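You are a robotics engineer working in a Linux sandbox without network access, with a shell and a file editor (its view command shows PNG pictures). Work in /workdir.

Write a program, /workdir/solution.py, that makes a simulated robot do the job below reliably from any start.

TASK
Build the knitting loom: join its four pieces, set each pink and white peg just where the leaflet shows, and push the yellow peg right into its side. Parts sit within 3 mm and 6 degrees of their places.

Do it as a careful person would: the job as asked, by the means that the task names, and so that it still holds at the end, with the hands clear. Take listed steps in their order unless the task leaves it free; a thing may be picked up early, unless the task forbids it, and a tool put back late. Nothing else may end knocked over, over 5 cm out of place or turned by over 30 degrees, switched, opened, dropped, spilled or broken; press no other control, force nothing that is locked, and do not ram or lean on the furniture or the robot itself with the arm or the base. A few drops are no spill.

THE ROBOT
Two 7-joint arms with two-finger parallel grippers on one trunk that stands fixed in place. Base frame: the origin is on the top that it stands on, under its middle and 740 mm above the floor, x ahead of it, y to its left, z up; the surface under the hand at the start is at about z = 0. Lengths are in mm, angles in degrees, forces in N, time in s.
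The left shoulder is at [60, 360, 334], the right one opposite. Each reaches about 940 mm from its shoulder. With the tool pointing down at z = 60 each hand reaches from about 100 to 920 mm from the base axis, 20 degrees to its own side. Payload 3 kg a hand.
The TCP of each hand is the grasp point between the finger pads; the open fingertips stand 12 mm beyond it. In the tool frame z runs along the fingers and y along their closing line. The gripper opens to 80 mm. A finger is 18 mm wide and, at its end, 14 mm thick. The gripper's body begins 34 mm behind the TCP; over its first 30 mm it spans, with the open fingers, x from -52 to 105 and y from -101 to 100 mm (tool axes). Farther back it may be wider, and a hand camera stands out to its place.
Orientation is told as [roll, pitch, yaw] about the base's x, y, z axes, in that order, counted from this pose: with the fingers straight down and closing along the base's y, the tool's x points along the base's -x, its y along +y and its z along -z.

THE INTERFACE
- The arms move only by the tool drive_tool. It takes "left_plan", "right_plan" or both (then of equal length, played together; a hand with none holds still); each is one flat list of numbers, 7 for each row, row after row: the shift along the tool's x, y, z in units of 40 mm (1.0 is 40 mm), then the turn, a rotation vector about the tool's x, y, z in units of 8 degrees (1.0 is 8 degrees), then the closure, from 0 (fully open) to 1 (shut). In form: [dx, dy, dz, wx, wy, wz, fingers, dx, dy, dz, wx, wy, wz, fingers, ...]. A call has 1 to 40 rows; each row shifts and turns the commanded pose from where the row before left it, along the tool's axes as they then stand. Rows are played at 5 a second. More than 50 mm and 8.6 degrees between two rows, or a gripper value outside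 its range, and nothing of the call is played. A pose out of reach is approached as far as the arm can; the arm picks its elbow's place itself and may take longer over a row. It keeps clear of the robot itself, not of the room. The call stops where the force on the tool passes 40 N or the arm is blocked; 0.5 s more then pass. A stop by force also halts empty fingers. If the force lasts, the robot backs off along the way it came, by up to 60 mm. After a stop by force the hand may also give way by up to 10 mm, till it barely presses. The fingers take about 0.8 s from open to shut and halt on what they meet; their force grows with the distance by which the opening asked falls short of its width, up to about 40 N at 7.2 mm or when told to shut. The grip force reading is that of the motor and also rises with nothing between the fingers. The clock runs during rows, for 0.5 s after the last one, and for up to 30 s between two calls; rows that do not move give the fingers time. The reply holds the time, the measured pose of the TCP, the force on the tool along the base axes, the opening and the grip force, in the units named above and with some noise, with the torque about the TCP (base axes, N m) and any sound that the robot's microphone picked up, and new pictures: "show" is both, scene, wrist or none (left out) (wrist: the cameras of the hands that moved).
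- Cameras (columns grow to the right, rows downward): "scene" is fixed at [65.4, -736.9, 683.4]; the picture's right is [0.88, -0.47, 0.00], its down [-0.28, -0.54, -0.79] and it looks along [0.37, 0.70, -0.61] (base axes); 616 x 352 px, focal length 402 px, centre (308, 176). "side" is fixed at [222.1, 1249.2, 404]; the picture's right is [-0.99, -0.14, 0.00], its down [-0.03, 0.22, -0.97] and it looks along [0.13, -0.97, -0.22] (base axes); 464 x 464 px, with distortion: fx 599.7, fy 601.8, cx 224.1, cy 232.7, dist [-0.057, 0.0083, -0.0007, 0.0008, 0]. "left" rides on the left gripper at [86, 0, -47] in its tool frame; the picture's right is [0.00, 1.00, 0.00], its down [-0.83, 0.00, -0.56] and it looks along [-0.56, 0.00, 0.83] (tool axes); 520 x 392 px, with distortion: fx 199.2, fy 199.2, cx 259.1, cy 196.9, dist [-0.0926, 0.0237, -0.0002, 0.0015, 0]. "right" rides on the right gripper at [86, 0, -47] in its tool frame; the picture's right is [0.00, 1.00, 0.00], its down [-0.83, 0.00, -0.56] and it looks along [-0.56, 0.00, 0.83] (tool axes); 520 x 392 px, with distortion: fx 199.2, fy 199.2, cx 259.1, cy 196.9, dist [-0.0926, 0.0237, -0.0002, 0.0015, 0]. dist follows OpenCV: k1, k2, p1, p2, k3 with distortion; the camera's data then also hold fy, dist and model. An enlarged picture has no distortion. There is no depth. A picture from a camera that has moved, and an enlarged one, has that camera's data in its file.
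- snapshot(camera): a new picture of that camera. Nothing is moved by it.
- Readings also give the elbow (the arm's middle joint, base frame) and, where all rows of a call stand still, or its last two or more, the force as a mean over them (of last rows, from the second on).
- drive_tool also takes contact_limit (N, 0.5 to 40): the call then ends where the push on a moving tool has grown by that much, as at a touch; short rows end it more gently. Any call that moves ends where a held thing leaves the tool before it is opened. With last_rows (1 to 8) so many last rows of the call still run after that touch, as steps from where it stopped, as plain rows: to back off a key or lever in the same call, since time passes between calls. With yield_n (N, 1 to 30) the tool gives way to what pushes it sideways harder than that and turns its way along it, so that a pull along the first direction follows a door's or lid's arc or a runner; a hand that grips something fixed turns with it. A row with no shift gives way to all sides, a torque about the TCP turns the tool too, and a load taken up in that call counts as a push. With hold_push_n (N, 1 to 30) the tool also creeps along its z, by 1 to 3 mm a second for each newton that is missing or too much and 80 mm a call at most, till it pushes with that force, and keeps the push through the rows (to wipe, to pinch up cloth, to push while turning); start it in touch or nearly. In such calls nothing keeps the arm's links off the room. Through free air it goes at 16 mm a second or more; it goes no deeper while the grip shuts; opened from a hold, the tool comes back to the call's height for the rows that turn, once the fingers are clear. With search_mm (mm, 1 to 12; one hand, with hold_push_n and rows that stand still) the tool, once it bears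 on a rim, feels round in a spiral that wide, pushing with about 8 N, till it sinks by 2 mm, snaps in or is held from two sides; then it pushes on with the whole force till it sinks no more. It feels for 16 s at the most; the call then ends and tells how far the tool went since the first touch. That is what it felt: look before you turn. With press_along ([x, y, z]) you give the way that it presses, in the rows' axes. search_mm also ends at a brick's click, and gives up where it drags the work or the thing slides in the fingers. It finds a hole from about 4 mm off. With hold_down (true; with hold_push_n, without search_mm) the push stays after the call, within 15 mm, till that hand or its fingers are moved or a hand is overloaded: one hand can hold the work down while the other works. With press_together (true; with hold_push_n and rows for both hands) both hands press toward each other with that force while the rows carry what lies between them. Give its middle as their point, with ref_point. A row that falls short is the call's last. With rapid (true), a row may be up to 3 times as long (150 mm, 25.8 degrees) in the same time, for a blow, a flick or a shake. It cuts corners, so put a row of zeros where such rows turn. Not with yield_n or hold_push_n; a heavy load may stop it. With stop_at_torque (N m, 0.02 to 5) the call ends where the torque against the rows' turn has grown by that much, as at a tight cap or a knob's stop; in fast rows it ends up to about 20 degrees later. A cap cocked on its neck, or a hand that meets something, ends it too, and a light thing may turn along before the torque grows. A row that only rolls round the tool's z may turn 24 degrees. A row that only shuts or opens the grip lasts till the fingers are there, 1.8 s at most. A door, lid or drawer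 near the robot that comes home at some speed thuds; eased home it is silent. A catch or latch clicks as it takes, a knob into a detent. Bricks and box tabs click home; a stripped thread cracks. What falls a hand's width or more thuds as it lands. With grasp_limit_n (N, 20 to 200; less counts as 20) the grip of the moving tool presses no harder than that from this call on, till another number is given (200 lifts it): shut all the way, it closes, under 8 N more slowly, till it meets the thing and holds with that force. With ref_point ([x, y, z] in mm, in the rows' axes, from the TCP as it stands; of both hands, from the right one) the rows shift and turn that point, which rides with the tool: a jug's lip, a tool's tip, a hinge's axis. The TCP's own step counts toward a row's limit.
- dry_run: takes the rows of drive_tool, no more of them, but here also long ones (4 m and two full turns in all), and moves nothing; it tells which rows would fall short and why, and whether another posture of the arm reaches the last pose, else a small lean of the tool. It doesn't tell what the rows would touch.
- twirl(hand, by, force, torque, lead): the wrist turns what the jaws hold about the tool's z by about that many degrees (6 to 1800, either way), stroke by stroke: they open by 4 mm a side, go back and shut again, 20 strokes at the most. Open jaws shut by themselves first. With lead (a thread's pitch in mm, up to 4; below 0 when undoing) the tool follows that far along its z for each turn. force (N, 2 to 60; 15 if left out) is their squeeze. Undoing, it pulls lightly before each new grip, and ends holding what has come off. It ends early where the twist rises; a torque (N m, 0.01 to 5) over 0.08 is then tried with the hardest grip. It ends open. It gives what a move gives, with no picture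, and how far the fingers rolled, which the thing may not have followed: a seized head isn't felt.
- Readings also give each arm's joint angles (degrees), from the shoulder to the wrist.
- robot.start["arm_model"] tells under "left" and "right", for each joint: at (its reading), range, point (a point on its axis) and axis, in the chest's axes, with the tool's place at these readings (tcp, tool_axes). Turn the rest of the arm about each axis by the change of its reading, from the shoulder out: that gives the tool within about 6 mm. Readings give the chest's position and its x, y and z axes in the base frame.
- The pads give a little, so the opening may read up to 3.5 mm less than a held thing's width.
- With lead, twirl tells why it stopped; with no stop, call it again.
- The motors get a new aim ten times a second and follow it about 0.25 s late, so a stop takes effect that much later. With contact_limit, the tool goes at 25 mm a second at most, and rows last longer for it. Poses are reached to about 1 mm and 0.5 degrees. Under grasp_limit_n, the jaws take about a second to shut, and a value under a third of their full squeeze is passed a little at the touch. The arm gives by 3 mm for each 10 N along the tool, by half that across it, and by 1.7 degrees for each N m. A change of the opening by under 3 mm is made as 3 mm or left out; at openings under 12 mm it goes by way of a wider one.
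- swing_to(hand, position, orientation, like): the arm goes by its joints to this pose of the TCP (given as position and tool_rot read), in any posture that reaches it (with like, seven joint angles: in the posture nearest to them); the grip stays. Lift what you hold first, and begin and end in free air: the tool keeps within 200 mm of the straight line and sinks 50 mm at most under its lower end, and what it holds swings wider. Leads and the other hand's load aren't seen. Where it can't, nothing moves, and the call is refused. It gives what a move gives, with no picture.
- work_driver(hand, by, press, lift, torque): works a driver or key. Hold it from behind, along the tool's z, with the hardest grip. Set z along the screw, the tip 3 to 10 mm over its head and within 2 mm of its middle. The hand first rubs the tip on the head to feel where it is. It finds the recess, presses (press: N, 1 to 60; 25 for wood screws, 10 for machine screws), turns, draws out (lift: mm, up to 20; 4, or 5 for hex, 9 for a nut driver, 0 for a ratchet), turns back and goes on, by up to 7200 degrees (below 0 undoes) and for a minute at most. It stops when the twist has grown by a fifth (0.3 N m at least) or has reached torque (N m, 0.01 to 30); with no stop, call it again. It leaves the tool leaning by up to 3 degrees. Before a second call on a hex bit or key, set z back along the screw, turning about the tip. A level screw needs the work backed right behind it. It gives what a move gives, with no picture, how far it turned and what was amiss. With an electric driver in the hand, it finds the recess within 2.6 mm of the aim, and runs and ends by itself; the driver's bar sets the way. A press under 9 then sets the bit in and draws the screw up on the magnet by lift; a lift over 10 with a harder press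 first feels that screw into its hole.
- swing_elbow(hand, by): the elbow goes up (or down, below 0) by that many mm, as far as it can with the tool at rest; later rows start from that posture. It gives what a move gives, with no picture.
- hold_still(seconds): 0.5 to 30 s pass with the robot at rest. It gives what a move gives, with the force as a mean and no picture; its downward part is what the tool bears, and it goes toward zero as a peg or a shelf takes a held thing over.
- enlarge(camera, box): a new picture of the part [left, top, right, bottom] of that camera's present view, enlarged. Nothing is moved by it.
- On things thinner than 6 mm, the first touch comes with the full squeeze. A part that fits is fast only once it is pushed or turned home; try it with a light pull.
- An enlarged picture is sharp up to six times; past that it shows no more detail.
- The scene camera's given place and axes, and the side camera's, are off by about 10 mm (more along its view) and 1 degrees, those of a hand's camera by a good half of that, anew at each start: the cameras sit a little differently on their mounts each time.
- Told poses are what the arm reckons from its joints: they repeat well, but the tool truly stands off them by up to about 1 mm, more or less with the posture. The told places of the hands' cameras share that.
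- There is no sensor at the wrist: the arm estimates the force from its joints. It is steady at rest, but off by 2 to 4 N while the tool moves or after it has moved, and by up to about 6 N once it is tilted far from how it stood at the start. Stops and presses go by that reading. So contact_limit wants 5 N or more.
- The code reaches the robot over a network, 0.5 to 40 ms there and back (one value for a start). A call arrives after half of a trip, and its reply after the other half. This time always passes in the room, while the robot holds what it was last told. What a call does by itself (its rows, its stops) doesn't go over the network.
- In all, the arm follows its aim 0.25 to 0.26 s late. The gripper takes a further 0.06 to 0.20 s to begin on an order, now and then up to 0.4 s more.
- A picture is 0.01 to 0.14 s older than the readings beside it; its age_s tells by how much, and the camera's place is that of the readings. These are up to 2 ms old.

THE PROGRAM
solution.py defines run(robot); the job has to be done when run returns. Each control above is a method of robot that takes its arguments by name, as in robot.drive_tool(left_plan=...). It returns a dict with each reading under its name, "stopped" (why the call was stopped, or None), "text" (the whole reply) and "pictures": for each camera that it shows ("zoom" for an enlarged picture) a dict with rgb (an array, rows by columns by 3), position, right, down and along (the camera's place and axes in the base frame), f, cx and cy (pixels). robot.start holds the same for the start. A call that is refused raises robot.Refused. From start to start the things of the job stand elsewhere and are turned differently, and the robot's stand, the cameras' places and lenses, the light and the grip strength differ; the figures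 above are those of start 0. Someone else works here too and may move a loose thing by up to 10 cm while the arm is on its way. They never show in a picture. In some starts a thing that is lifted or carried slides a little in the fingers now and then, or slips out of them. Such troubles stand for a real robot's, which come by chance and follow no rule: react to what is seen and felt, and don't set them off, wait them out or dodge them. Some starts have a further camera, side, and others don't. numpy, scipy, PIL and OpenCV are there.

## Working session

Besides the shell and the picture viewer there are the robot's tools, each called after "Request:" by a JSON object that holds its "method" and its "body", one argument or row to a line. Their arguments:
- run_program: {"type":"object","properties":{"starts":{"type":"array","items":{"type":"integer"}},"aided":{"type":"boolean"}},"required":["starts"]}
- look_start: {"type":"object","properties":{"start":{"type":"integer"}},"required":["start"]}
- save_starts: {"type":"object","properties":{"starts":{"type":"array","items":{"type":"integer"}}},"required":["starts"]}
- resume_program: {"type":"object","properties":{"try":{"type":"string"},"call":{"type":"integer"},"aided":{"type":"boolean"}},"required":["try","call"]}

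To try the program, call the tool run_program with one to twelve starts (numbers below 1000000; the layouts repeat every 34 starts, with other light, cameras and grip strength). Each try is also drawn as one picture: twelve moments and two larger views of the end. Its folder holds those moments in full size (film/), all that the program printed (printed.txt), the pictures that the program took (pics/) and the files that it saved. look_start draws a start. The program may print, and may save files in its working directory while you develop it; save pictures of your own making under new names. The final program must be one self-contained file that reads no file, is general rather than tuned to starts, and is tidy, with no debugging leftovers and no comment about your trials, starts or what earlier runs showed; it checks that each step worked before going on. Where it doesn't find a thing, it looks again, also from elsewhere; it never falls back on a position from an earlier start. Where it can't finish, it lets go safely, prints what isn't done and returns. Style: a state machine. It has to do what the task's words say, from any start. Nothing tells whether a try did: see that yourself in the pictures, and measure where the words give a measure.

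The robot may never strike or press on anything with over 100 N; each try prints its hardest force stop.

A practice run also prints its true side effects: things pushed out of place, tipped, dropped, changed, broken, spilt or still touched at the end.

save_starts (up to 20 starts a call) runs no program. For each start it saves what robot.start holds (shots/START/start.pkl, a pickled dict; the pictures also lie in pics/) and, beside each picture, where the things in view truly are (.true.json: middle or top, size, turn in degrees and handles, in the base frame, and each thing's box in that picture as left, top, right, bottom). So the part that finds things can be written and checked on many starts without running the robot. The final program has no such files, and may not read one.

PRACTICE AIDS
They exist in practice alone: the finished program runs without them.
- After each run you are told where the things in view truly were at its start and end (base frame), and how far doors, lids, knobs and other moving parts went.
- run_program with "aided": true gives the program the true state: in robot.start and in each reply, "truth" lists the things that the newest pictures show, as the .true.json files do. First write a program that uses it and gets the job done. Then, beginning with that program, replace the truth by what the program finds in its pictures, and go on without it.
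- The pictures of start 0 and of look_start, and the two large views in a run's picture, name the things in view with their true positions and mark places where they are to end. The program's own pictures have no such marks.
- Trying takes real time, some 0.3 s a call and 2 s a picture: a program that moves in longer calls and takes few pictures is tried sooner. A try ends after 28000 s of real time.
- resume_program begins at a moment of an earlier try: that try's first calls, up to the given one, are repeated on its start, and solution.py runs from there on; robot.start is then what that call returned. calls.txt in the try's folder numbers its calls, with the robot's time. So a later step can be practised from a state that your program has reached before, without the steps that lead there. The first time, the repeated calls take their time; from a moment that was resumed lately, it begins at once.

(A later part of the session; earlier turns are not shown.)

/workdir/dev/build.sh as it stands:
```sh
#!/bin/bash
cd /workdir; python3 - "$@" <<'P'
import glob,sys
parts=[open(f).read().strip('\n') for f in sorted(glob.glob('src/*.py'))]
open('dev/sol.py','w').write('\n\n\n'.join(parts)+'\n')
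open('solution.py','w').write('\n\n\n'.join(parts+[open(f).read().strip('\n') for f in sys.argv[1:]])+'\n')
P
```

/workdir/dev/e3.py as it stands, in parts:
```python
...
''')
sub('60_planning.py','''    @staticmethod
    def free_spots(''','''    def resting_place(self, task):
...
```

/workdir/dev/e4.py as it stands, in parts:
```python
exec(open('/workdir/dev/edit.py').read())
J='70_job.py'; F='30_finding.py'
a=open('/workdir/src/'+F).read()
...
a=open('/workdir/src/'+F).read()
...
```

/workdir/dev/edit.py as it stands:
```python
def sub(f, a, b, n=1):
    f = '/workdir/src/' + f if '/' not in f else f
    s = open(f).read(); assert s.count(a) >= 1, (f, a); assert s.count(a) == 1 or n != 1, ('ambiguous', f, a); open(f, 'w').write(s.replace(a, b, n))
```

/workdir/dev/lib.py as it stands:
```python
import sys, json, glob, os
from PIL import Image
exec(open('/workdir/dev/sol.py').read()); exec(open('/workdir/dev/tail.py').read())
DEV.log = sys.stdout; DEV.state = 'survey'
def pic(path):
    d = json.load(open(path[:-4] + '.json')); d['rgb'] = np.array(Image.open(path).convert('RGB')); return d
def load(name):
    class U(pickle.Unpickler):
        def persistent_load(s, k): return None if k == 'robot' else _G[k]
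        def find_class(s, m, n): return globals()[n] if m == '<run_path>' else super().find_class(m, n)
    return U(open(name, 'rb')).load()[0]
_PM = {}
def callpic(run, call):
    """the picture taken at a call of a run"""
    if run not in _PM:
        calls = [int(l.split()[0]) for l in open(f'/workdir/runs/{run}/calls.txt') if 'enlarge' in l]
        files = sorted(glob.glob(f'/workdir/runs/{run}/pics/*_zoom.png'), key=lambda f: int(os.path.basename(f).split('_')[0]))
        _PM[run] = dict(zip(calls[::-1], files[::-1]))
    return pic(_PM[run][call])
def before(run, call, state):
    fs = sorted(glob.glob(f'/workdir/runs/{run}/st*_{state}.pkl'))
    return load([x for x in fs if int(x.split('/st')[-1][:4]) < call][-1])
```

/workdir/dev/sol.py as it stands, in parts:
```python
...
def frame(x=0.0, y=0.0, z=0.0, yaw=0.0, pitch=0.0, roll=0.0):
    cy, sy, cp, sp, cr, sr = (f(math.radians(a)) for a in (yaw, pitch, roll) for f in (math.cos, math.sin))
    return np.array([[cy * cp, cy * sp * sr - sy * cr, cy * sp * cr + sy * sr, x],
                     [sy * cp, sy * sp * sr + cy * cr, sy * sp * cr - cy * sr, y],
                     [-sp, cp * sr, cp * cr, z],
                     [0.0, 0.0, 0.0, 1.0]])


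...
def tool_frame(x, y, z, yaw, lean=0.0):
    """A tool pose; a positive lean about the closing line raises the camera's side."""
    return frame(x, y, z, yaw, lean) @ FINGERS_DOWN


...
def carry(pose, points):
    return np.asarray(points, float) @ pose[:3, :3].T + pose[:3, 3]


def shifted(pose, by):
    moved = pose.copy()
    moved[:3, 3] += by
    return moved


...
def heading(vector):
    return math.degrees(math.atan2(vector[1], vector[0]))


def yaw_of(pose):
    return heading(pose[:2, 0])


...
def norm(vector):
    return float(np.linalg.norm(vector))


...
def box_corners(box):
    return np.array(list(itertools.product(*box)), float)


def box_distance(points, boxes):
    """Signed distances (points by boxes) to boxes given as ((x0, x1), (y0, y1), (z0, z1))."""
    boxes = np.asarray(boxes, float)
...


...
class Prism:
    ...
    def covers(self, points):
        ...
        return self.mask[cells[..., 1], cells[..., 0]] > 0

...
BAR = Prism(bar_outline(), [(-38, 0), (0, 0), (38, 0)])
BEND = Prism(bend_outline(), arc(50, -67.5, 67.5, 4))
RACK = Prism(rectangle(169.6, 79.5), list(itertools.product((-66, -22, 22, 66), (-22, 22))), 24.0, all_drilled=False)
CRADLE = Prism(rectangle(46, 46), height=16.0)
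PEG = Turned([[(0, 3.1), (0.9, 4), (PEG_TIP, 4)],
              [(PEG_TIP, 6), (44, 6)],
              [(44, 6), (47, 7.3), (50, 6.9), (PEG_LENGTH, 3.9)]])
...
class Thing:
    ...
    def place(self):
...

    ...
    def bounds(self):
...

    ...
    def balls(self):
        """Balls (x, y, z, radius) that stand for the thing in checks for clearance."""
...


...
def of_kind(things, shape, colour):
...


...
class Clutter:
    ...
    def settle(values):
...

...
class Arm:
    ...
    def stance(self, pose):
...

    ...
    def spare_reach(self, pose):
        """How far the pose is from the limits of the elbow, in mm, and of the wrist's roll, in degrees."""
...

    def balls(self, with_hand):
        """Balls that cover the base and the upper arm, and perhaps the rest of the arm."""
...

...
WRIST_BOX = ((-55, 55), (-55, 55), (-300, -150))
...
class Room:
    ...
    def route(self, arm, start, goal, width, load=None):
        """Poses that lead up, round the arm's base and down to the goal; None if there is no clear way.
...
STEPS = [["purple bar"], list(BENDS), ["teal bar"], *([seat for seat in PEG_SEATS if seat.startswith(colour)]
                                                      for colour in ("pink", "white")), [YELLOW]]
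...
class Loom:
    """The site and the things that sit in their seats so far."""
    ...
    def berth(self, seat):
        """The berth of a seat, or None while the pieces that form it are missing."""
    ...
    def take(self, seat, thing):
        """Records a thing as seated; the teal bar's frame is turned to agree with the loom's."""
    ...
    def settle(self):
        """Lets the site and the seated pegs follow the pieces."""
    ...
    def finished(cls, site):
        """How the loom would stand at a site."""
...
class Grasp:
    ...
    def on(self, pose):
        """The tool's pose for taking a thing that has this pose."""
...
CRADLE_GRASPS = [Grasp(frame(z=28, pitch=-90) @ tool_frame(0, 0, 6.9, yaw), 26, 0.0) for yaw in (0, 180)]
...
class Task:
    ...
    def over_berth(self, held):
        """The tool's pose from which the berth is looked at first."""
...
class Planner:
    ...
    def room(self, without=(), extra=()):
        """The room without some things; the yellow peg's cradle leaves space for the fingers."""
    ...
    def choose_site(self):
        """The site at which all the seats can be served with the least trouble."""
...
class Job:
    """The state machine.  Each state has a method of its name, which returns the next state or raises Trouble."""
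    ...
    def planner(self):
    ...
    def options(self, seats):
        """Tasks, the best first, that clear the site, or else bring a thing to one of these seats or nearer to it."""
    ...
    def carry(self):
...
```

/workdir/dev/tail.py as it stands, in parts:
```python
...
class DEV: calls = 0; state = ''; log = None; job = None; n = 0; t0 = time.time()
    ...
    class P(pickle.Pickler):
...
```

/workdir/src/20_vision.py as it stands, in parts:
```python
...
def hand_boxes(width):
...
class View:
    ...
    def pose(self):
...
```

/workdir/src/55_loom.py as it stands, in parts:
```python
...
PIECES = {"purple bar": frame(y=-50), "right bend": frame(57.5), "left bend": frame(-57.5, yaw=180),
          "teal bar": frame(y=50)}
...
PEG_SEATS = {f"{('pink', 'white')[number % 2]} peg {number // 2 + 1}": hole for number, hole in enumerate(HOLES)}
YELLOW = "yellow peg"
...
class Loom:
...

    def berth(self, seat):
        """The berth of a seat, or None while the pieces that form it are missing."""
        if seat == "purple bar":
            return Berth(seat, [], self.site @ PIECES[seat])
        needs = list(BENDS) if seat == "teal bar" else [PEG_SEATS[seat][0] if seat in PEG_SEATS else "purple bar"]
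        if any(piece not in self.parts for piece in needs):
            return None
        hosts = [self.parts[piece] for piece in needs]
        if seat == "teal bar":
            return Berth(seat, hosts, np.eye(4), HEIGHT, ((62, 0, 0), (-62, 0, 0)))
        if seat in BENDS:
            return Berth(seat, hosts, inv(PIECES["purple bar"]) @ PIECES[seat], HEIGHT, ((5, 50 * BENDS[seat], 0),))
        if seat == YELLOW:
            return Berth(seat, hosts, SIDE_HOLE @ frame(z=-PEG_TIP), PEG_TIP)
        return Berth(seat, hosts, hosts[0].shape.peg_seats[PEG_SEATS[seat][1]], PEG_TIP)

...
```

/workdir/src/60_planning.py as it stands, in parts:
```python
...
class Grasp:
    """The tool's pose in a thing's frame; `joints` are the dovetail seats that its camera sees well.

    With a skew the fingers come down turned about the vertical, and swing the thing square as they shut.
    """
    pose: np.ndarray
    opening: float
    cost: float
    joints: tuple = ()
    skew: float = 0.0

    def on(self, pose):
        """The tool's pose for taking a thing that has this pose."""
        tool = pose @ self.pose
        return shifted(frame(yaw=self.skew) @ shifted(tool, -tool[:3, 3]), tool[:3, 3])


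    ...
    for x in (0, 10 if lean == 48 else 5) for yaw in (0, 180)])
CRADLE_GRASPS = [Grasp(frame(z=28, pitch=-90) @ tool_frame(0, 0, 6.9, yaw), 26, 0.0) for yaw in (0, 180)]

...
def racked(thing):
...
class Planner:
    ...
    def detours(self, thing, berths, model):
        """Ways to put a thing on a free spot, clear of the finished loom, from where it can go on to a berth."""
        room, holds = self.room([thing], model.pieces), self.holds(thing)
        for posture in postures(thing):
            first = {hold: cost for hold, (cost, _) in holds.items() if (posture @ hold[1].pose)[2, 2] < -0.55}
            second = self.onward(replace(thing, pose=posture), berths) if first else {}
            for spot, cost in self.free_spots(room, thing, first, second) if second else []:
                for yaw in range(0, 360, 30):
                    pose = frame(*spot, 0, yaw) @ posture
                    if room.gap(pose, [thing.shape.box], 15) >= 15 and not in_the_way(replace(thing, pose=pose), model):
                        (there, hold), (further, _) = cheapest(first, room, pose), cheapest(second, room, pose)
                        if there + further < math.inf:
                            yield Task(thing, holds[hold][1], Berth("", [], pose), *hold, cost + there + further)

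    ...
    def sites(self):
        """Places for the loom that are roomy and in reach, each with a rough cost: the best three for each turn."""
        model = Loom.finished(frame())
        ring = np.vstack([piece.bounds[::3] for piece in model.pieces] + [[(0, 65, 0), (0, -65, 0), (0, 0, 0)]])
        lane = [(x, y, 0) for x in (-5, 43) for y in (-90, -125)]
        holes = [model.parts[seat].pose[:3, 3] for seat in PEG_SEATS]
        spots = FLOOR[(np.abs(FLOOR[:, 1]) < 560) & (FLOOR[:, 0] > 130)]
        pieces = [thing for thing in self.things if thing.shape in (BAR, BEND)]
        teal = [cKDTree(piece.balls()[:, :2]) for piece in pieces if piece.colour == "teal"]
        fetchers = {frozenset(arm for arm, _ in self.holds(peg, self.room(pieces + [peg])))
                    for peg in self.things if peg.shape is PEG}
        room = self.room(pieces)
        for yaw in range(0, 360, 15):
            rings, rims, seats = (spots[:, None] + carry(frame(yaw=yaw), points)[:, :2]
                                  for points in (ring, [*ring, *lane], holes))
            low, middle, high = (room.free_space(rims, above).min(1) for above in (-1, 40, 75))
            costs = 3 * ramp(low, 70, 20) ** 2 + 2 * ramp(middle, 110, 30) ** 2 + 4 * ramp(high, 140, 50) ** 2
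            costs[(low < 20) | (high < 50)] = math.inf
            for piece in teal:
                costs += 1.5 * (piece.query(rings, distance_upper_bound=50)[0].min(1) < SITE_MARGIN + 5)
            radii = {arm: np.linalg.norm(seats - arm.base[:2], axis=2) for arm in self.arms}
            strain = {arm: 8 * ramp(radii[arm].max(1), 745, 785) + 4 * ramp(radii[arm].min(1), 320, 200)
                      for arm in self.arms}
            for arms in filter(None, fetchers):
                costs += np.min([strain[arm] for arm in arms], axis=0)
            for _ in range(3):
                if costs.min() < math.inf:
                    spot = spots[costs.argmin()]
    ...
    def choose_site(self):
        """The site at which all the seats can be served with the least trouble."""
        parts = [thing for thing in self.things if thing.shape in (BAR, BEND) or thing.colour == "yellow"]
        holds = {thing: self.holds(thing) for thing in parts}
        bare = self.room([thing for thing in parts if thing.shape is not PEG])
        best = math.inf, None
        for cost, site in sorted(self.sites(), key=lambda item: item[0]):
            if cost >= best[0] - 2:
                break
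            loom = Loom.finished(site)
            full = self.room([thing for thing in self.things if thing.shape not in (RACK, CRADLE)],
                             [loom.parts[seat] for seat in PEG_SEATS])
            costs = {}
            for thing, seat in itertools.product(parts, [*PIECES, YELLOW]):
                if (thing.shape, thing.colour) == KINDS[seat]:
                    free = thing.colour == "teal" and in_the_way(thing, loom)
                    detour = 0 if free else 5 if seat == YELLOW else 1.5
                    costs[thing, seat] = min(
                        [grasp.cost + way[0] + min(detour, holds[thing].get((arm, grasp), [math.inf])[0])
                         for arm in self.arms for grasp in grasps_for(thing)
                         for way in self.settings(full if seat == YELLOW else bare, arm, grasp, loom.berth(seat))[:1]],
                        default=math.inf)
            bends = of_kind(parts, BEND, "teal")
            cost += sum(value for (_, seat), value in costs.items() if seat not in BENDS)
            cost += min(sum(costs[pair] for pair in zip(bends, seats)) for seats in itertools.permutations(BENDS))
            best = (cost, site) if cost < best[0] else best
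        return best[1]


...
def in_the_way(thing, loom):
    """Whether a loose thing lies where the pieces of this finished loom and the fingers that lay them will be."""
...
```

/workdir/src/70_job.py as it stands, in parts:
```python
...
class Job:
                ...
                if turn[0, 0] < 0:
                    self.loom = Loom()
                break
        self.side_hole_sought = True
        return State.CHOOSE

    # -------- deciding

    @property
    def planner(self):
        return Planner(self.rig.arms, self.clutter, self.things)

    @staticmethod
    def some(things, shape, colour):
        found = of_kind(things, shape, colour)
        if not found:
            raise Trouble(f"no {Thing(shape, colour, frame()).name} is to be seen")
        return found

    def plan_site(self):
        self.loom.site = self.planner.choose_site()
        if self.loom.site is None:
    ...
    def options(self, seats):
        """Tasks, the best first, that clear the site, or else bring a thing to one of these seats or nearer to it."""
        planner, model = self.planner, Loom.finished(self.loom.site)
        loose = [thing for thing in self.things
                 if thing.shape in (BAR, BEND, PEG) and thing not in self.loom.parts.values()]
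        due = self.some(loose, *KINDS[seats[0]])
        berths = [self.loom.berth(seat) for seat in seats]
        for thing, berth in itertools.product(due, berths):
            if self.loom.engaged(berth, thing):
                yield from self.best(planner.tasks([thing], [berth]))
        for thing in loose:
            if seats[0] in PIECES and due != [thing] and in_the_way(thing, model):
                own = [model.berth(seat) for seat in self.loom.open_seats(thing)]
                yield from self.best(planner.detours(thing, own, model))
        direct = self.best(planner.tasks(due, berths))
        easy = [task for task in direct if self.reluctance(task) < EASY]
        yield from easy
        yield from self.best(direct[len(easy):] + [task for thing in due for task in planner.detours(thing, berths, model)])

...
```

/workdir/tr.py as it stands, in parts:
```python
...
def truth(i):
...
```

```bash
cd /workdir && cat > dev/c1.py <<'E'
exec(open('/workdir/dev/lib.py').read())
job=load('/workdir/runs/042_start36/st0565_choose.pkl')
y=of_kind(job.things,PEG,'yellow')[0]; P=job.planner; room=P.room([y])
print(y.place, heading(y.pose[:3,2]))
for g in CRADLE_GRASPS:
  for roll in (-10,0,10):
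    for lean in (0,):
      tool=g.on(y.pose@frame(yaw=roll)); boxes=np.array(hand_boxes(26)+[WRIST_BOX],float)
      d=box_distance(carry(inv(tool),room.small[:,:3]),boxes)-room.small[:,3:]
      i,j=np.unravel_index(d.argmin(),d.shape)
      print(roll, round(d.min(),1),'box',j,'ball',room.small[i], 'in tool',carry(inv(tool),room.small[i,:3]), [round(a.spare_reach(tool)) for a in job.rig.arms])
b=job.clutter.balls; near=b[np.linalg.norm(b[:,:2]-y.place[:2],axis=1)<200]
im=np.full((800,800,3),255,np.uint8)
def px(p): return (int(400-(p[1]-y.place[1])*2), int(400-(p[0]-y.place[0])*2))
for q in near[np.argsort(near[:,2])]: cv2.circle(im,px(q),6,(int(255-min(255,q[2])),int(min(255,q[2]*3)%256),int(min(255,q[2]))),-1)
for t in job.things:
    for q in t.balls(): cv2.circle(im,px(q),2,(0,0,0),-1)
tool=CRADLE_GRASPS[0].on(y.pose)
for bx in hand_boxes(26): cv2.polylines(im,[cv2.convexHull(np.int32([px(p) for p in carry(tool,box_corners(bx))]))],True,(0,0,255),1)
cv2.imwrite('/tmp/a.png',im)
E
python3 dev/c1.py; ls runs/042_start36/pics | head -3; ls runs/042_start36/film | head -20; ls shots | wc -l
```

```text
[ 513.98 -403.04   16.73] 148.15634380852939
-10 7.8 box 7 ball [ 540.   -300.     87.89    3.  ] in tool [ -31.23 -112.04  -45.24] [41, -124]
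0 -1.0 box 7 ball [ 546.   -300.     70.72    3.  ] in tool [ -25.96 -104.44  -46.77] [42, -107]
10 -11.0 box 7 ball [ 558.   -300.     92.36    3.  ] in tool [-15.99 -96.   -86.62] [42, -92]
-10 7.8 box 7 ball [ 540.   -300.     87.89    3.  ] in tool [ 31.23 112.04 -45.24] [79, -124]
0 -1.0 box 7 ball [ 546.   -300.     70.72    3.  ] in tool [ 25.96 104.44 -46.77] [78, -107]
10 -11.0 box 7 ball [ 558.   -300.     92.36    3.  ] in tool [ 15.99  96.   -86.62] [78, -92]
000_left.json
000_left.png
000_right.json
00_0s.png
01_23s.png
02_87s.png
03_111s.png
04_173s.png
05_222s.png
06_292s.png
07_369s.png
08_456s.png
09_567s.png
10_700s.png
11_828s.png
34
```

View /tmp/a.png

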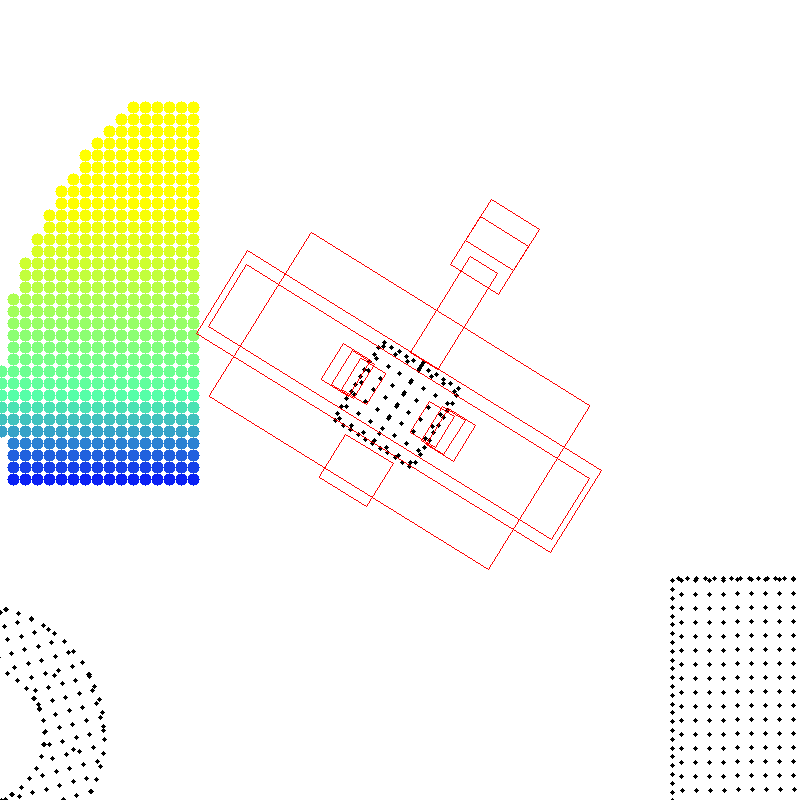

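```bash
cd /workdir && python3 - <<'E'
exec(open('dev/edit.py').read())
sub('60_planning.py','''    With a skew the fingers come down turned about the vertical, and swing the thing square as they shut.
    """''','''    With a skew the fingers come down turned about the vertical, and swing the thing square as they shut.
    With a roll they come down turned about a peg's axis.
    """''')
sub('60_planning.py','''    skew: float = 0.0

''','''    skew: float = 0.0
    roll: float = 0.0

''')
sub('60_planning.py','''        tool = pose @ self.pose
        return shifted(frame(yaw=self.skew)''','''        tool = pose @ frame(yaw=self.roll) @ self.pose
        return shifted(frame(yaw=self.skew)''')
sub('60_planning.py','''CRADLE_GRASPS = [Grasp(frame(z=28, pitch=-90) @ tool_frame(0, 0, 6.9, yaw), 26, 0.0) for yaw in (0, 180)]''',
'''CRADLE_GRASPS = [Grasp(frame(z=28, pitch=-90) @ tool_frame(0, 0, 6.9, yaw), 26, abs(roll) / 4, roll=roll)
                 for roll in (0, -8, 8) for yaw in (0, 180)]''')
E
cat > dev/c2.py <<'E'
exec(open('/workdir/dev/lib.py').read())
import re
def firsts():
    """layout -> state file just before the first task is chosen"""
    out={}
    for d in sorted(glob.glob('/workdir/runs/0[3-9]*')):
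        fs=sorted(glob.glob(d+'/st*_choose.pkl')); s=int(d.split('start')[1])
        if len(fs)>2 and int(fs[0].split('/st')[-1][:4])<60 and d.split('/')[-1]>'037': out[s%34]=fs[1]
    return out
if __name__=='__main__':
  rows=[]
  for L,f in sorted(firsts().items()):
    job=load(f); T=job.things; tree=cKDTree(job.clutter.balls[:,:2])
    free=[t for t in T if not racked(t) and t.colour!='yellow']
    def g(t): return min((cKDTree(o.balls()[:,:2]).query(t.balls()[:,:2])[0].min(), o.colour) for o in free if o is not t)
    print(L, f.split('/')[-2], 'lying',[t.colour[0] for t in T if t.shape is PEG and not t.upright], 'stand',[t.colour[0] for t in T if t.shape is PEG and t.upright and not racked(t)],
      'x %.0f..%.0f y %.0f..%.0f'%(min(t.place[0] for t in T),max(t.place[0] for t in T),min(t.place[1] for t in T),max(t.place[1] for t in T)),
      'mingap %.0f'%min(g(t)[0] for t in free), 'peggap %.0f'%min(g(t)[0] for t in free if t.shape is PEG), 'clut %.0f'%min(tree.query(t.balls()[:,:2])[0].min() for t in free), 'cradle', of_kind(T,CRADLE,'wood')[0].place[:2].round(), 'wall %.0f'%job.clutter.wall[2])
E
bash dev/build.sh dev/tail.py; python3 dev/c2.py
```

```text
0 042_start68 lying ['p', 'p', 'w', 'y'] stand ['p', 'p', 'w', 'w', 'w'] x 207..530 y -371..380 mingap 7 peggap 7 clut 47 cradle [ 350. -236.] wall 732
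1 042_start69 lying ['w', 'y'] stand ['p', 'p', 'w', 'w'] x 140..471 y -295..401 mingap 6 peggap 6 clut 29 cradle [469. -98.] wall 726
2 042_start36 lying ['y'] stand ['p', 'w'] x 103..514 y -601..168 mingap 48 peggap 58 clut 54 cradle [ 512. -402.] wall 732
3 037_start37 lying ['p', 'y'] stand ['p', 'w', 'w', 'w'] x 98..508 y -627..140 mingap 6 peggap 6 clut 36 cradle [ 470. -320.] wall 732
6 042_start40 lying ['y'] stand ['p', 'p', 'w', 'w', 'w', 'w', 'w'] x 84..549 y -584..249 mingap 37 peggap 37 clut 71 cradle [ 482. -343.] wall 729
7 038_start75 lying ['w', 'y'] stand ['p', 'p', 'w', 'w'] x 165..455 y -556..182 mingap 6 peggap 6 clut 87 cradle [ 417. -327.] wall 729
9 038_start77 lying ['y'] stand ['p', 'w', 'w', 'w'] x 67..440 y -770..-55 mingap 45 peggap 45 clut 54 cradle [ 382. -623.] wall 730
10 037_start44 lying ['y'] stand ['p', 'p', 'p', 'w', 'w', 'w', 'w', 'w'] x 100..491 y -872..-160 mingap 29 peggap 33 clut 43 cradle [ 438. -707.] wall 730
11 038_start45 lying ['p', 'y'] stand ['p', 'w', 'w', 'w', 'w'] x 125..472 y -732..-21 mingap 10 peggap 10 clut 37 cradle [ 468. -463.] wall 726
14 037_start48 lying ['w', 'w', 'y'] stand ['p', 'p', 'w', 'w', 'w'] x 106..453 y -677..53 mingap 5 peggap 5 clut 56 cradle [ 421. -499.] wall 729
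22 038_start90 lying ['w', 'y'] stand ['p', 'w', 'w', 'w', 'w', 'w'] x 75..440 y -289..331 mingap 6 peggap 6 clut 35 cradle [ 427. -200.] wall 678
23 042_start91 lying ['y'] stand ['p', 'p', 'w', 'w', 'w', 'w'] x 75..398 y -839..-130 mingap 33 peggap 39 clut 38 cradle [ 395. -594.] wall 678
25 042_start59 lying ['w', 'w', 'y'] stand ['p', 'p', 'w', 'w'] x 114..425 y -745..89 mingap 8 peggap 8 clut 76 cradle [ 392. -482.] wall 729
26 038_start60 lying ['w', 'y'] stand ['p', 'w'] x 122..531 y -851..-127 mingap 6 peggap 6 clut 46 cradle [ 368. -668.] wall 732
29 037_start63 lying ['w', 'y'] stand ['p', 'w', 'w', 'w', 'w'] x 162..471 y -723..31 mingap 7 peggap 7 clut 61 cradle [ 448. -495.] wall 732
30 042_start64 lying ['w', 'y'] stand ['p', 'p', 'w'] x 143..510 y -632..133 mingap 8 peggap 8 clut 61 cradle [ 404. -363.] wall 732
33 042_start67 lying ['p', 'y'] stand ['p', 'p', 'w', 'w', 'w'] x 106..491 y -430..431 mingap 4 peggap 4 clut 38 cradle [ 364. -114.] wall 732
```

```bash
cd /workdir && cat > dev/ksim.py <<'E'
"""kinematic job simulator: ksim.py first last [shuffle]  (seed 0 = layouts as they are)"""
exec(open('/workdir/dev/c2.py').read().split("if __name__")[0])
import copy
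def can_do(self, task):
    arm, held = task.arm, inv(task.grasp.pose)
    there = self.planner.room().route(arm, arm.pose, task.over_pick, task.grasp.opening)
    return bool(there and self.planner.room([task.thing]).route(arm, task.pick, task.over_berth(held), task.grasp.opening, (task.thing.shape, held)))
Job.can_do = can_do
def shuffle(job, rng):
    T = job.things; racks = of_kind(T, RACK, 'wood'); cr = of_kind(T, CRADLE, 'wood')[0]
    groups = [[r] + [p for p in T if racked(p) and r.shape.covers(carry(inv(r.pose), p.place[None]))[0]] for r in racks]
    groups += [[t] for t in T if t.shape in (BAR, BEND)] + [[cr] + of_kind(T, PEG, 'yellow')]
    groups += [[t] for t in sorted(T, key=lambda t: not t.upright) if t.shape is PEG and t.colour != 'yellow' and not racked(t)]
    P = np.array([t.place[:2] for t in T]); lo, hi = P.min(0), P.max(0)
    fixed = np.vstack([job.clutter.balls[:, :2], [[0, 0], [40, 0]]]); tree = cKDTree(fixed); placed = []
    for g in groups:
        lying = g[0].shape is PEG and not g[0].upright
        for k in range(3000):
            m = frame(*rng.uniform(lo, hi), 0, rng.uniform(0, 360)) @ frame(*-g[0].place[:2])
            pts = carry(m, g[0].balls()[:, :3])[:, :2]
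            d = cKDTree(np.vstack(placed)).query(pts)[0].min() if placed else 999
            if (d > (10 if lying else 36) and (not lying or d < 16 or k % 30 == 0) and tree.query(pts)[0].min() > 36 and pts[:, 0].min() > 45
                and min(np.linalg.norm(pts - a.base[:2], axis=1).min() for a in job.rig.arms) > 115 and np.linalg.norm(pts, axis=1).min() > 90): break
        else: return False
        for t in g: t.pose = m @ t.pose
        placed.append(pts)
    return True
def simulate(job, verbose=False):
    DEV.log = open(os.devnull, 'w'); job.side_hole_sought = True; job.loom = Loom(); worst = (0, ''); n = 0; notes = []
    t0 = time.time(); job.loom.site = job.planner.choose_site(); ts = time.time() - t0
    if job.loom.site is None: return 'NO SITE'
    while n < 45:
        seats = next((s for s in ([s for s in step if s not in job.loom.parts] for step in STEPS) if s), None)
        if seats is None: return f'ok tasks {n} worst {worst[0]:.1f} {worst[1]} site {ts:.0f}s all {time.time() - t0:.0f}s ' + ' '.join(notes)
        task = next(filter(job.can_do, job.options(seats)), None)
        if task is None: return f'DEAD END at {seats[0]} after {n} ' + ' '.join(notes)
        n += 1; worst = max(worst, (task.cost, task.thing.name + ('' if task.berth.seat else '>spot')))
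        if verbose: print('  ', task.thing.name, task.thing.place.round(), task.berth.seat or 'spot', task.berth.pose[:2, 3].round(), task.arm.name, round(task.cost, 1), task.arm.stance(task.pick).round(), task.grasp.skew)
        if not task.berth.seat: notes.append(task.thing.colour[0] + {PEG: 'p', BAR: 'B', BEND: 'C'}[task.thing.shape])
        task.thing.pose = task.berth.pose.copy()
        if task.berth.seat: job.loom.take(task.berth.seat, task.thing); job.loom.settle()
    return 'TOO MANY ' + ' '.join(notes)
def make(L, seed):
    job = load(firsts()[L])
    return job if not seed or shuffle(job, np.random.default_rng(seed * 100 + L)) else None
def draw(job, name='/tmp/a.png'):
    im = np.full((700, 1300, 3), 255, np.uint8); y0 = np.mean([t.place[1] for t in job.things])
    px = lambda p: (int(650 - (p[1] - y0) * 1.1), int(690 - p[0] * 1.1))
    b = job.clutter.balls
    for q in b[np.argsort(b[:, 2])]: cv2.circle(im, px(q), 3, (int(255 - min(255, q[2])), 200, int(min(255, q[2]))), -1)
    C = dict(purple=(160, 0, 120), teal=(150, 150, 0), wood=(60, 120, 170), pink=(160, 80, 255), white=(90, 90, 90), yellow=(0, 200, 230))
    for t in sorted(job.things, key=lambda t: t.shape is PEG):
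        for q in t.balls(): cv2.circle(im, px(q), max(1, int(q[3] * 1.1)), C[t.colour], -1)
    if job.loom.site is not None:
        for t in Loom.finished(job.loom.site).pieces: cv2.polylines(im, [np.int32([px(p) for p in t.bounds[:len(t.bounds) // 2]])], True, (0, 0, 255), 1)
    for a in job.rig.arms: cv2.circle(im, px(a.base), 108, (0, 0, 0), 1)
    cv2.circle(im, px([0, 0]), 55, (0, 0, 0), 1); cv2.imwrite(name, im)
if __name__ == '__main__':
    if sys.argv[1] == 'one':
        job = make(int(sys.argv[2]), int(sys.argv[3])); print(simulate(job, True)); draw(job)
    else:
        part, parts = map(int, sys.argv[3:5])
        for seed in range(int(sys.argv[1]), int(sys.argv[2]) + 1):
            for L in sorted(firsts())[part::parts]:
                job = make(L, seed)
                if job: print(L, seed, simulate(job), flush=True)
E
export OMP_NUM_THREADS=1 OPENBLAS_NUM_THREADS=1; (timeout 560 python3 dev/ksim.py 0 0 0 2 > /tmp/k0.txt 2>&1 &) ; timeout 560 python3 dev/ksim.py 0 0 1 2 > /tmp/k1.txt 2>&1; sleep 15; cat /tmp/k0.txt /tmp/k1.txt
```

```text
0 0 ok tasks 25 worst 9.9 white peg>spot site 11s all 41s tC pp pp wp wp wp
2 0 ok tasks 22 worst 8.0 yellow peg>spot site 13s all 41s tB tC yp
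6 0 ok tasks 22 worst 5.1 white peg>spot site 12s all 39s tB tC wp
9 0 ok tasks 20 worst 6.8 teal bar>spot site 13s all 38s tB
11 0 ok tasks 22 worst 6.0 white peg>spot site 13s all 35s tC pp wp
22 0 ok tasks 24 worst 7.1 white peg>spot site 10s all 31s tC tB pp wp wp
25 0 ok tasks 21 worst 4.0 teal bend site 12s all 36s wp wp
1 0 ok tasks 22 worst 4.3 white peg site 12s all 32s tB wp wp
3 0 ok tasks 24 worst 17.7 purple bar>spot site 12s all 36s pB tC pp pp wp
7 0 ok tasks 25 worst 7.3 white peg>spot site 13s all 42s tC tC wp wp wp wp
10 0 ok tasks 21 worst 7.3 teal bar>spot site 12s all 34s tC tB
14 0 ok tasks 24 worst 8.8 teal bar>spot site 10s all 35s tB wp wp wp wp
23 0 ok tasks 21 worst 6.9 teal bend>spot site 12s all 33s tC wp
26 0 ok tasks 22 worst 5.7 white peg>spot site 13s all 35s tC wp wp
30 0 ok tasks 22 worst 4.5 teal bend>spot site 11s all 32s tC wp yp
```

```bash
cd /workdir && export OMP_NUM_THREADS=1 OPENBLAS_NUM_THREADS=1; tail -n 2 /tmp/k0.txt; python3 dev/ksim.py one 2 0 | tail -n 4; grep -l "task yellow peg.*spot" runs/*/log.txt; grep -h "task yellow" runs/0[34]*/log.txt | cut -c1-170
```

```text
25 0 ok tasks 21 worst 4.0 teal bend site 12s all 36s wp wp
29 0 ok tasks 22 worst 7.0 white peg>spot site 13s all 37s tB wp wp
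   white peg [ 274. -557.   37.] white peg 2 [ 305. -206.] right 2.9 [-43. 291.  45.  -2.  15.  -0.] 0.0
   yellow peg [ 514. -403.   16.] spot [362. 248.] right 8.0 [ -5. 454.  23. -27.   1.   8.] 0.0
   yellow peg [375. 225.   6.] yellow peg [ 286. -152.] left 3.0 [-23. 344.  13. -37.  -2.   0.] 0.0
ok tasks 22 worst 8.0 yellow peg>spot site 13s all 38s tB tC yp
runs/038_start45/log.txt
runs/042_start64/log.txt
  task yellow peg [ 473. -696.   15.] -> yellow peg [360.  37.   8.] right cost 3.89 pick [-41. 511.  23.  42.   1.   0.] put [ 55. 475.  15. -39.  -1.   0.]
  task yellow peg [ 499. -313.   16.] -> yellow peg [446. 257.  11.] right cost 4.11 pick [  6. 414.  23.   9.  -0.  -0.] put [ 58. 755.  18. 168.   0.   0.]
  task yellow peg [447. 258.  12.] -> yellow peg [444. 255.  11.] right cost 3.82 pick [ 58. 757.  19. -12.   1.  -0.] put [ 58. 752.  19. -12.  -1.  -0.]
  task yellow peg [ 464. -696.   16.] -> yellow peg [354.  21.  10.] right cost 3.79 pick [-43. 513.  23.  65.  -0.   0.] put [ 51. 456.  17.  25.  -0.   0.]
  task yellow peg [ 449. -504.   16.] -> yellow peg [392. 182.  10.] right cost 3.86 pick [-21. 388.  23.  10.   0.  -0.] put [ 56. 629.  17.  79.   0.  -0.]
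  task yellow peg [ 458. -197.   16.] -> yellow peg [358. 537.  11.] left cost 4.45 pick [-57. 671.  23.  64.  -0.  -0.] put [ 33. 322.  18. -33.  -0.  -0.]
  task yellow peg [ 419. -607.   15.] -> yellow peg [316.  18.   8.] right cost 3.93 pick [-35. 408.  22.   7.   0.   0.] put [ 58. 435.  14. -44.  -1.  -0.]
  task yellow peg [ 419. -606.   15.] -> yellow peg [315.  16.  11.] right cost 5.09 pick [-35. 407.  22. 187.  -0.  -0.] put [ 58. 434.  18. 136.  -0.   0.]
  task yellow peg [ 419. -607.   16.] -> yellow peg [315.  16.  11.] right cost 3.93 pick [-35. 407.  22.   7.  -0.  -0.] put [ 58. 434.  18. -44.  -0.  -0.]
  task yellow peg [ 477. -493.   17.] -> yellow peg [398. 187.  12.] right cost 3.83 pick [-19. 412.  24.  24.  -0.   0.] put [ 56. 637.  19.  79.   0.   0.]
  task yellow peg [ 496. -455.   16.] -> yellow peg [386. 153.  10.] right cost 3.84 pick [-14. 422.  23.  32.  -0.   0.] put [ 59. 583.  17. -28.  -0.  -0.]
  task yellow peg [390. 151.   7.] -> spot [195. -49.   5.] left cost 4.11 pick [ -36.  378.   14. -113.   -1.    0.] put [-73. 457.  13. -17.  -2.   0.]
  task yellow peg [195. -50.   6.] -> yellow peg [398. 160.  10.] left cost 3.09 pick [-73. 458.  14. -16.  -2.   0.] put [ -34.  382.   17. -112.    0.    0.]
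  task yellow peg [ 395. -658.   16.] -> yellow peg [336. -12.  11.] right cost 3.84 pick [-45. 436.  23.  66.   0.   0.] put [ 51. 416.  18.   8.  -0.   0.]
  task yellow peg [ 446. -329.   15.] -> yellow peg [459. 252.  11.] right cost 3.77 pick [  5. 360.  23. 172.  -1.   0.] put [ 57. 758.  18.   4.   0.   0.]
  task yellow peg [ 456. -197.   16.] -> yellow peg [353. 537.  11.] left cost 4.75 pick [-57. 670.  23.  64.   0.  -0.] put [ 34. 319.  17. -34.  -0.  -0.]
  task yellow peg [ 509. -352.   16.] -> yellow peg [251. -73.  11.] right cost 4.29 pick [  2. 423.  23. 159.  -0.   0.] put [ 59. 320.  18. 151.   0.   0.]
  task yellow peg [ 421. -480.   17.] -> yellow peg [399. 158.  10.] right cost 3.81 pick [-20. 355.  23.  25.  -0.   0.] put [ 57. 592.  17. -13.  -0.   0.]
  task yellow peg [ 431. -353.   17.] -> spot [ 375. -124.    5.] right cost 3.57 pick [ -1. 345.  24.  21.  -0.  -0.] put [ 34. 378.  13.  56.   2.  -0.]
  task yellow peg [ 376. -124.    5.] -> yellow peg [417. 295.  10.] left cost 3.1 pick [-58. 601.  13. -32.  -3.  -0.] put [ -6. 373.  17.  66.   0.  -0.]
  task yellow peg [ 378. -239.   16.] -> yellow peg [356. -33.  11.] left cost 3.1 pick [ -64.  663.   23. -121.    0.    0.] put [-54. 518.  18. -22.   0.  -0.]
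  task yellow peg [497. -95.  15.] -> yellow peg [ 491. -377.   11.] right cost 3.9 pick [ 33. 487.  23. -27.   1.   0.] put [ -2. 403.  17.   2.  -0.   0.]
  task yellow peg [ 421. -607.   17.] -> yellow peg [316.  31.  10.] right cost 3.94 pick [-35. 410.  24.   7.   0.  -0.] put [ 59. 447.  17. -46.  -0.   0.]
```

View /tmp/a.png

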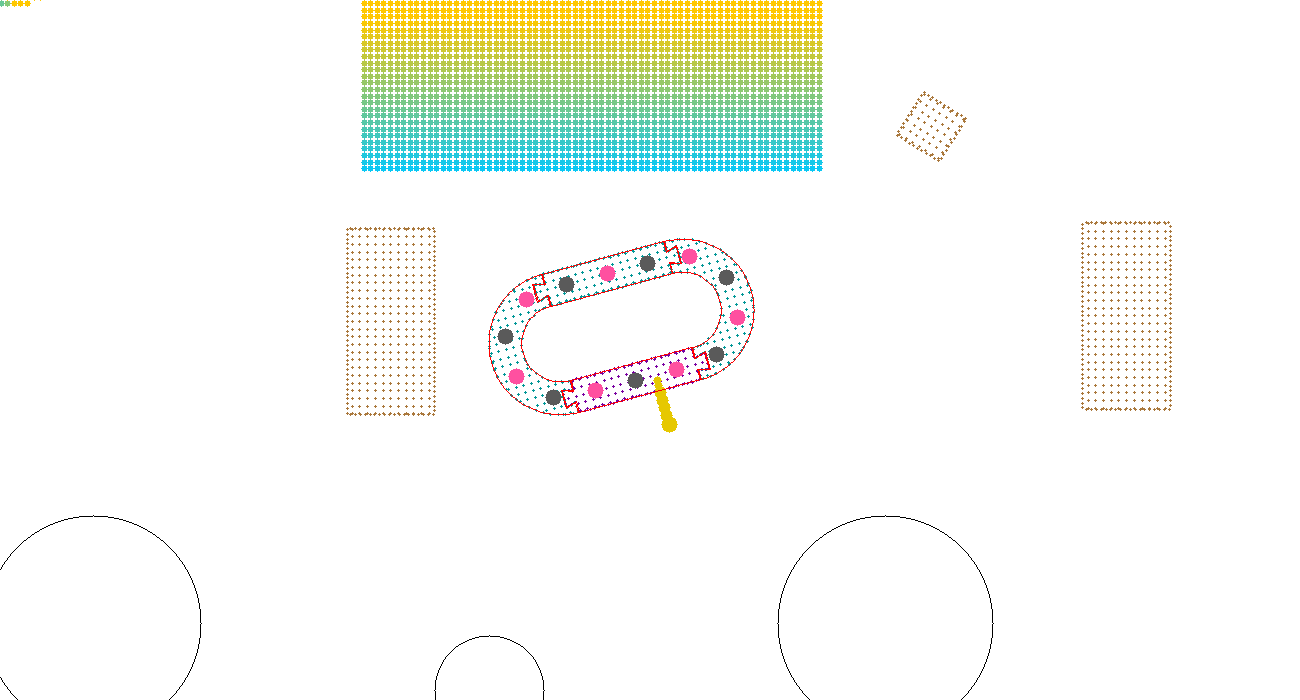

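```bash
cd /workdir && python3 - <<'E'
exec(open('dev/edit.py').read())
sub('55_loom.py','''    def berth(self, seat):
        """The berth of a seat''','''    @property
    def pegs(self):
        return [self.parts[seat] for seat in PEG_SEATS if seat in self.parts]

    def berth(self, seat):
        """The berth of a seat''')
sub('60_planning.py','''    @staticmethod
    def settings(''','''    def late_holds(self, peg, model):
        """The holds on a loose peg that will be left when the racks are empty and a finished loom stands."""
        movable = [thing for thing in self.things if thing.shape not in (RACK, CRADLE)]
        return self.holds(peg, self.room(movable, model.pieces + model.pegs))

    def hemmed_in(self, thing, model):
        """Whether a lying peg has to be moved before the loom's pegs keep the hands from it."""
        return thing.shape is PEG and not thing.upright and not self.late_holds(thing, model)

    @staticmethod
    def settings(''')
sub('60_planning.py','''        room, holds = self.room([thing], model.pieces), self.holds(thing)
''','''        room, holds = self.room([thing], model.pieces + model.pegs * (thing.shape is PEG)), self.holds(thing)
''')
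sub('60_planning.py','''        parts = [thing for thing in self.things if thing.shape in (BAR, BEND) or thing.colour == "yellow"]
        holds = {thing: self.holds(thing) for thing in parts}
        bare = self.room([thing for thing in parts if thing.shape is not PEG])
        best = math.inf, None
        for cost, site in sorted(self.sites(), key=lambda item: item[0]):
            if cost >= best[0] - 2:
                break
            loom = Loom.finished(site)
            full = self.room([thing for thing in self.things if thing.shape not in (RACK, CRADLE)],
                             [loom.parts[seat] for seat in PEG_SEATS])
            costs = {}
            for thing, seat in itertools.product(parts, [*PIECES, YELLOW]):
''','''        pieces = [thing for thing in self.things if thing.shape in (BAR, BEND)]
        yellow = of_kind(self.things, PEG, "yellow")
        holds, bare = {piece: self.holds(piece) for piece in pieces}, self.room(pieces)
        best = math.inf, None
        for cost, site in sorted(self.sites(), key=lambda item: item[0]):
            if cost >= best[0] - 2:
                break
            loom = Loom.finished(site)
            full = self.room([thing for thing in self.things if thing.shape not in (RACK, CRADLE)], loom.pegs)
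            holds.update({peg: self.late_holds(peg, loom) for peg in yellow})
            costs = {}
            for thing, seat in itertools.product(pieces + yellow, [*PIECES, YELLOW]):
''')
sub('60_planning.py','''            bends = of_kind(parts, BEND, "teal")
            cost += sum(''','''            bends = of_kind(pieces, BEND, "teal")
            cost += 3 * sum(self.hemmed_in(thing, loom) for thing in self.things)
            cost += sum(''')
sub('70_job.py','''            if seats[0] in PIECES and due != [thing] and in_the_way(thing, model):
''','''            if due != [thing] and (seats[0] in PIECES and in_the_way(thing, model) or planner.hemmed_in(thing, model)):
''')
E
bash dev/build.sh dev/tail.py; export OMP_NUM_THREADS=1 OPENBLAS_NUM_THREADS=1; (python3 dev/ksim.py 0 3 0 2 > /tmp/k0.txt 2>&1 &) ; python3 dev/ksim.py 0 3 1 2 > /tmp/k1.txt 2>&1; sleep 100; cat /tmp/k0.txt /tmp/k1.txt
```

```text
Still running in the background as job /tmp/bash_jobs.1000/eb7d0c412d58 (pid 6850).
```

```bash
sleep 200; cat /tmp/k0.txt /tmp/k1.txt | grep -v " 0 ok" | cut -c1-120; grep -h " 0 " /tmp/k0.txt /tmp/k1.txt | grep -E "^(33|2) "
```

```text
0 1 DEAD END at pink peg 3 after 14 tB pp pp pp
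2 1 ok tasks 25 worst 5.8 white peg>spot site 13s all 42s tC tB wp wp wp wp
6 1 ok tasks 23 worst 4.7 teal bar>spot site 13s all 43s tC pB tC tB
9 1 DEAD END at yellow peg after 19 wp
11 1 ok tasks 21 worst 8.3 pink peg>spot site 17s all 41s pp wp
22 1 ok tasks 23 worst 11.5 white peg>spot site 14s all 40s tC tC wp wp
25 1 ok tasks 25 worst 9.2 purple bar>spot site 15s all 40s pB tB wp wp wp wp
29 1 DEAD END at white peg 5 after 18 tC
33 1 DEAD END at yellow peg after 21 tC tB pp
0 2 DEAD END at pink peg 4 after 15 tC tC pp pp pp
2 2 DEAD END at yellow peg after 21 tC tB wp
6 2 DEAD END at white peg 3 after 25 tC pp pp pp pp wp wp wp
9 2 ok tasks 20 worst 6.5 purple bar site 15s all 42s wp
11 2 DEAD END at pink peg 7 after 11 tB
22 2 ok tasks 23 worst 6.9 pink peg>spot site 12s all 37s tC pp wp wp
25 2 DEAD END at white peg 7 after 21 tC tB wp wp
29 2 ok tasks 21 worst 4.0 yellow peg site 15s all 38s tB wp
33 2 ok tasks 24 worst 6.3 pink peg>spot site 13s all 42s tC tC tB pp pp
0 3 ok tasks 26 worst 8.3 pink peg>spot site 17s all 43s tC tC pp pp pp pp wp
2 3 ok tasks 22 worst 6.9 pink peg site 13s all 34s tC tB tC
6 3 ok tasks 22 worst 8.1 white peg>spot site 12s all 34s tC tC wp
9 3 DEAD END at yellow peg after 18 
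11 3 DEAD END at yellow peg after 22 tB pp pp wp
22 3 ok tasks 22 worst 5.6 white peg>spot site 16s all 40s wp wp wp
25 3 ok tasks 24 worst 7.4 white peg site 15s all 54s wp wp wp wp wp
1 1 DEAD END at yellow peg after 20 pB wp
3 1 ok tasks 21 worst 7.8 pink peg site 15s all 61s tC pp
7 1 TOO MANY pB tB wp wp wp wp wp wp wp wp wp wp wp wp wp wp wp wp wp wp wp wp wp wp wp wp wp wp
10 1 ok tasks 21 worst 7.0 white peg>spot site 13s all 36s wp wp
14 1 ok tasks 26 worst 11.3 white peg>spot site 18s all 50s tC wp wp wp wp wp wp
23 1 DEAD END at yellow peg after 20 wp wp
26 1 ok tasks 21 worst 4.0 teal bend>spot site 15s all 40s tC wp
30 1 ok tasks 21 worst 9.5 white peg>spot site 18s all 41s wp wp
1 2 DEAD END at white peg 3 after 20 tB wp wp
3 2 DEAD END at yellow peg after 22 pp pp wp wp
7 2 ok tasks 22 worst 6.5 white peg>spot site 14s all 44s tB wp wp
10 2 ok tasks 20 worst 5.4 white peg>spot site 14s all 41s wp
14 2 DEAD END at yellow peg after 24 tB wp wp wp wp wp
23 2 ok tasks 20 worst 7.0 yellow peg site 13s all 38s tC
26 2 ok tasks 21 worst 10.3 purple bar>spot site 15s all 38s pB wp
30 2 DEAD END at yellow peg after 22 tC tB wp wp
1 3 DEAD END at pink peg 7 after 10 
3 3 ok tasks 22 worst 9.9 pink peg>spot site 15s all 41s pp pp wp
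7 3 DEAD END at yellow peg after 20 wp wp
10 3 ok tasks 23 worst 7.2 pink peg>spot site 13s all 37s tC tB pp wp
14 3 DEAD END at white peg 3 after 20 wp wp wp
23 3 DEAD END at yellow peg after 19 tC
26 3 ok tasks 21 worst 10.2 white peg>spot site 17s all 45s wp wp
30 3 ok tasks 27 worst 12.0 white peg>spot site 10s all 55s tC wp wp wp wp wp wp wp
2 0 ok tasks 22 worst 8.0 yellow peg>spot site 14s all 40s tB tC yp
33 0 ok tasks 26 worst 6.2 white peg>spot site 14s all 39s tC tC pp pp wp wp wp
```

```bash
cd /workdir && cat tr.py; cat > dev/c3.py <<'E'
import sys; sys.path.insert(0,'/workdir')
from tr import *
import numpy as np, collections, cv2
T=truth(2)
print(type(T), list(T)[:40] if isinstance(T,dict) else [t['name'] for t in T])
E
python3 dev/c3.py
```

```text
import json,glob,pickle,numpy as np
def truth(i):
    th={}
    for f in glob.glob(f'/workdir/shots/{i}/pics/*.true.json'):
        for t in json.load(open(f))['things']:
            th[(t['name'],tuple(t.get('centre',t.get('top',[]))))]=t
    return list(th.values())
if __name__=='__main__':
  for i in range(34):
    d=pickle.load(open(f'shots/{i}/start.pkl','rb'))
    T=truth(i)
    pg=[t for t in T if t['name']=='loom peg']
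    print(i,d['left_position'],d['right_position'],d['chest position'],list(d['pictures']),'pegs',len(pg),'lying',sum(t['tilt']>40 for t in pg),'rack',sum(t['centre'][2]>30 for t in pg))
    print('    ',[(t['name'][-4:],[int(x) for x in t['centre']],int(t['yaw']),t['tilt']) for t in T if t['name']!='loom peg'])
<class 'list'> ['knitting loom bar', 'knitting loom bar', 'knitting loom bend', 'knitting loom bend', 'loom peg', 'loom peg', 'loom peg', 'loom peg', 'loom peg', 'loom peg', 'loom peg', 'loom peg', 'loom peg', 'loom peg', 'loom peg', 'loom peg']
```

```bash
cd /workdir && cat > dev/c4.py <<'E'
exec(open('/workdir/dev/ksim.py').read().split("if __name__")[0])
im = np.full((760, 1300, 3), 255, np.uint8)
C = dict(purple=(160, 0, 120), teal=(150, 150, 0), wood=(60, 120, 170), pink=(160, 80, 255), white=(90, 90, 90), yellow=(0, 200, 230))
for L,f in sorted(firsts().items()):
    job=load(f); b=job.clutter.balls; cr=of_kind(job.things,CRADLE,'wood')[0]
    racks=of_kind(job.things,RACK,'wood'); y0=np.mean([r.place[1] for r in racks])
    lf=b[(np.abs(b[:,1]-y0)<260)&(b[:,0]>400)]; x0=lf[:,0].min(); yl=(lf[:,1].min()+lf[:,1].max())/2
    print(L,'leaflet front %.0f mid y %.0f racks'%(x0,yl),[(r.place[:2]-[x0,yl]).round() for r in racks],[round(yaw_of(r.pose)) for r in racks],'cradle',(cr.place[:2]-[x0,yl]).round(), round(yaw_of(cr.pose)))
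    px = lambda p: (int(650 - (p[1] - yl) * 1.3), int(150 - (p[0]-x0) * 1.3))
    for t in job.things:
        if t.shape is PEG:
            if not racked(t):
                for q in t.balls(): cv2.circle(im, px(q), 4, C[t.colour], -1)
        else: cv2.polylines(im, [np.int32([px(p) for p in t.bounds[:len(t.bounds) // 2]])], True, C[t.colour], 1)
    for p in [a.base for a in job.rig.arms]: cv2.circle(im, px(p), 5, (0, 0, 255), -1)
    cv2.line(im,px([x0,lf[:,1].min()]),px([x0,lf[:,1].max()]),(0,0,0),1)
cv2.imwrite('/tmp/a.png',im)
E
python3 dev/c4.py
```

```text
Traceback (most recent call last):
  File "/workdir/dev/c4.py", line 1, in <module>
    exec(open('/workdir/dev/ksim.py').read().split("if __name__")[0])
    ~~~~^^^^^^^^^^^^^^^^^^^^^^^^^^^^^^^^^^^^^^^^^^^^^^^^^^^^^^^^^^^^^
  File "<string>", line 2
    exec(open('/workdir/dev/c2.py').read().split("
                                                 ^
SyntaxError: unterminated string literal (detected at line 2)
```

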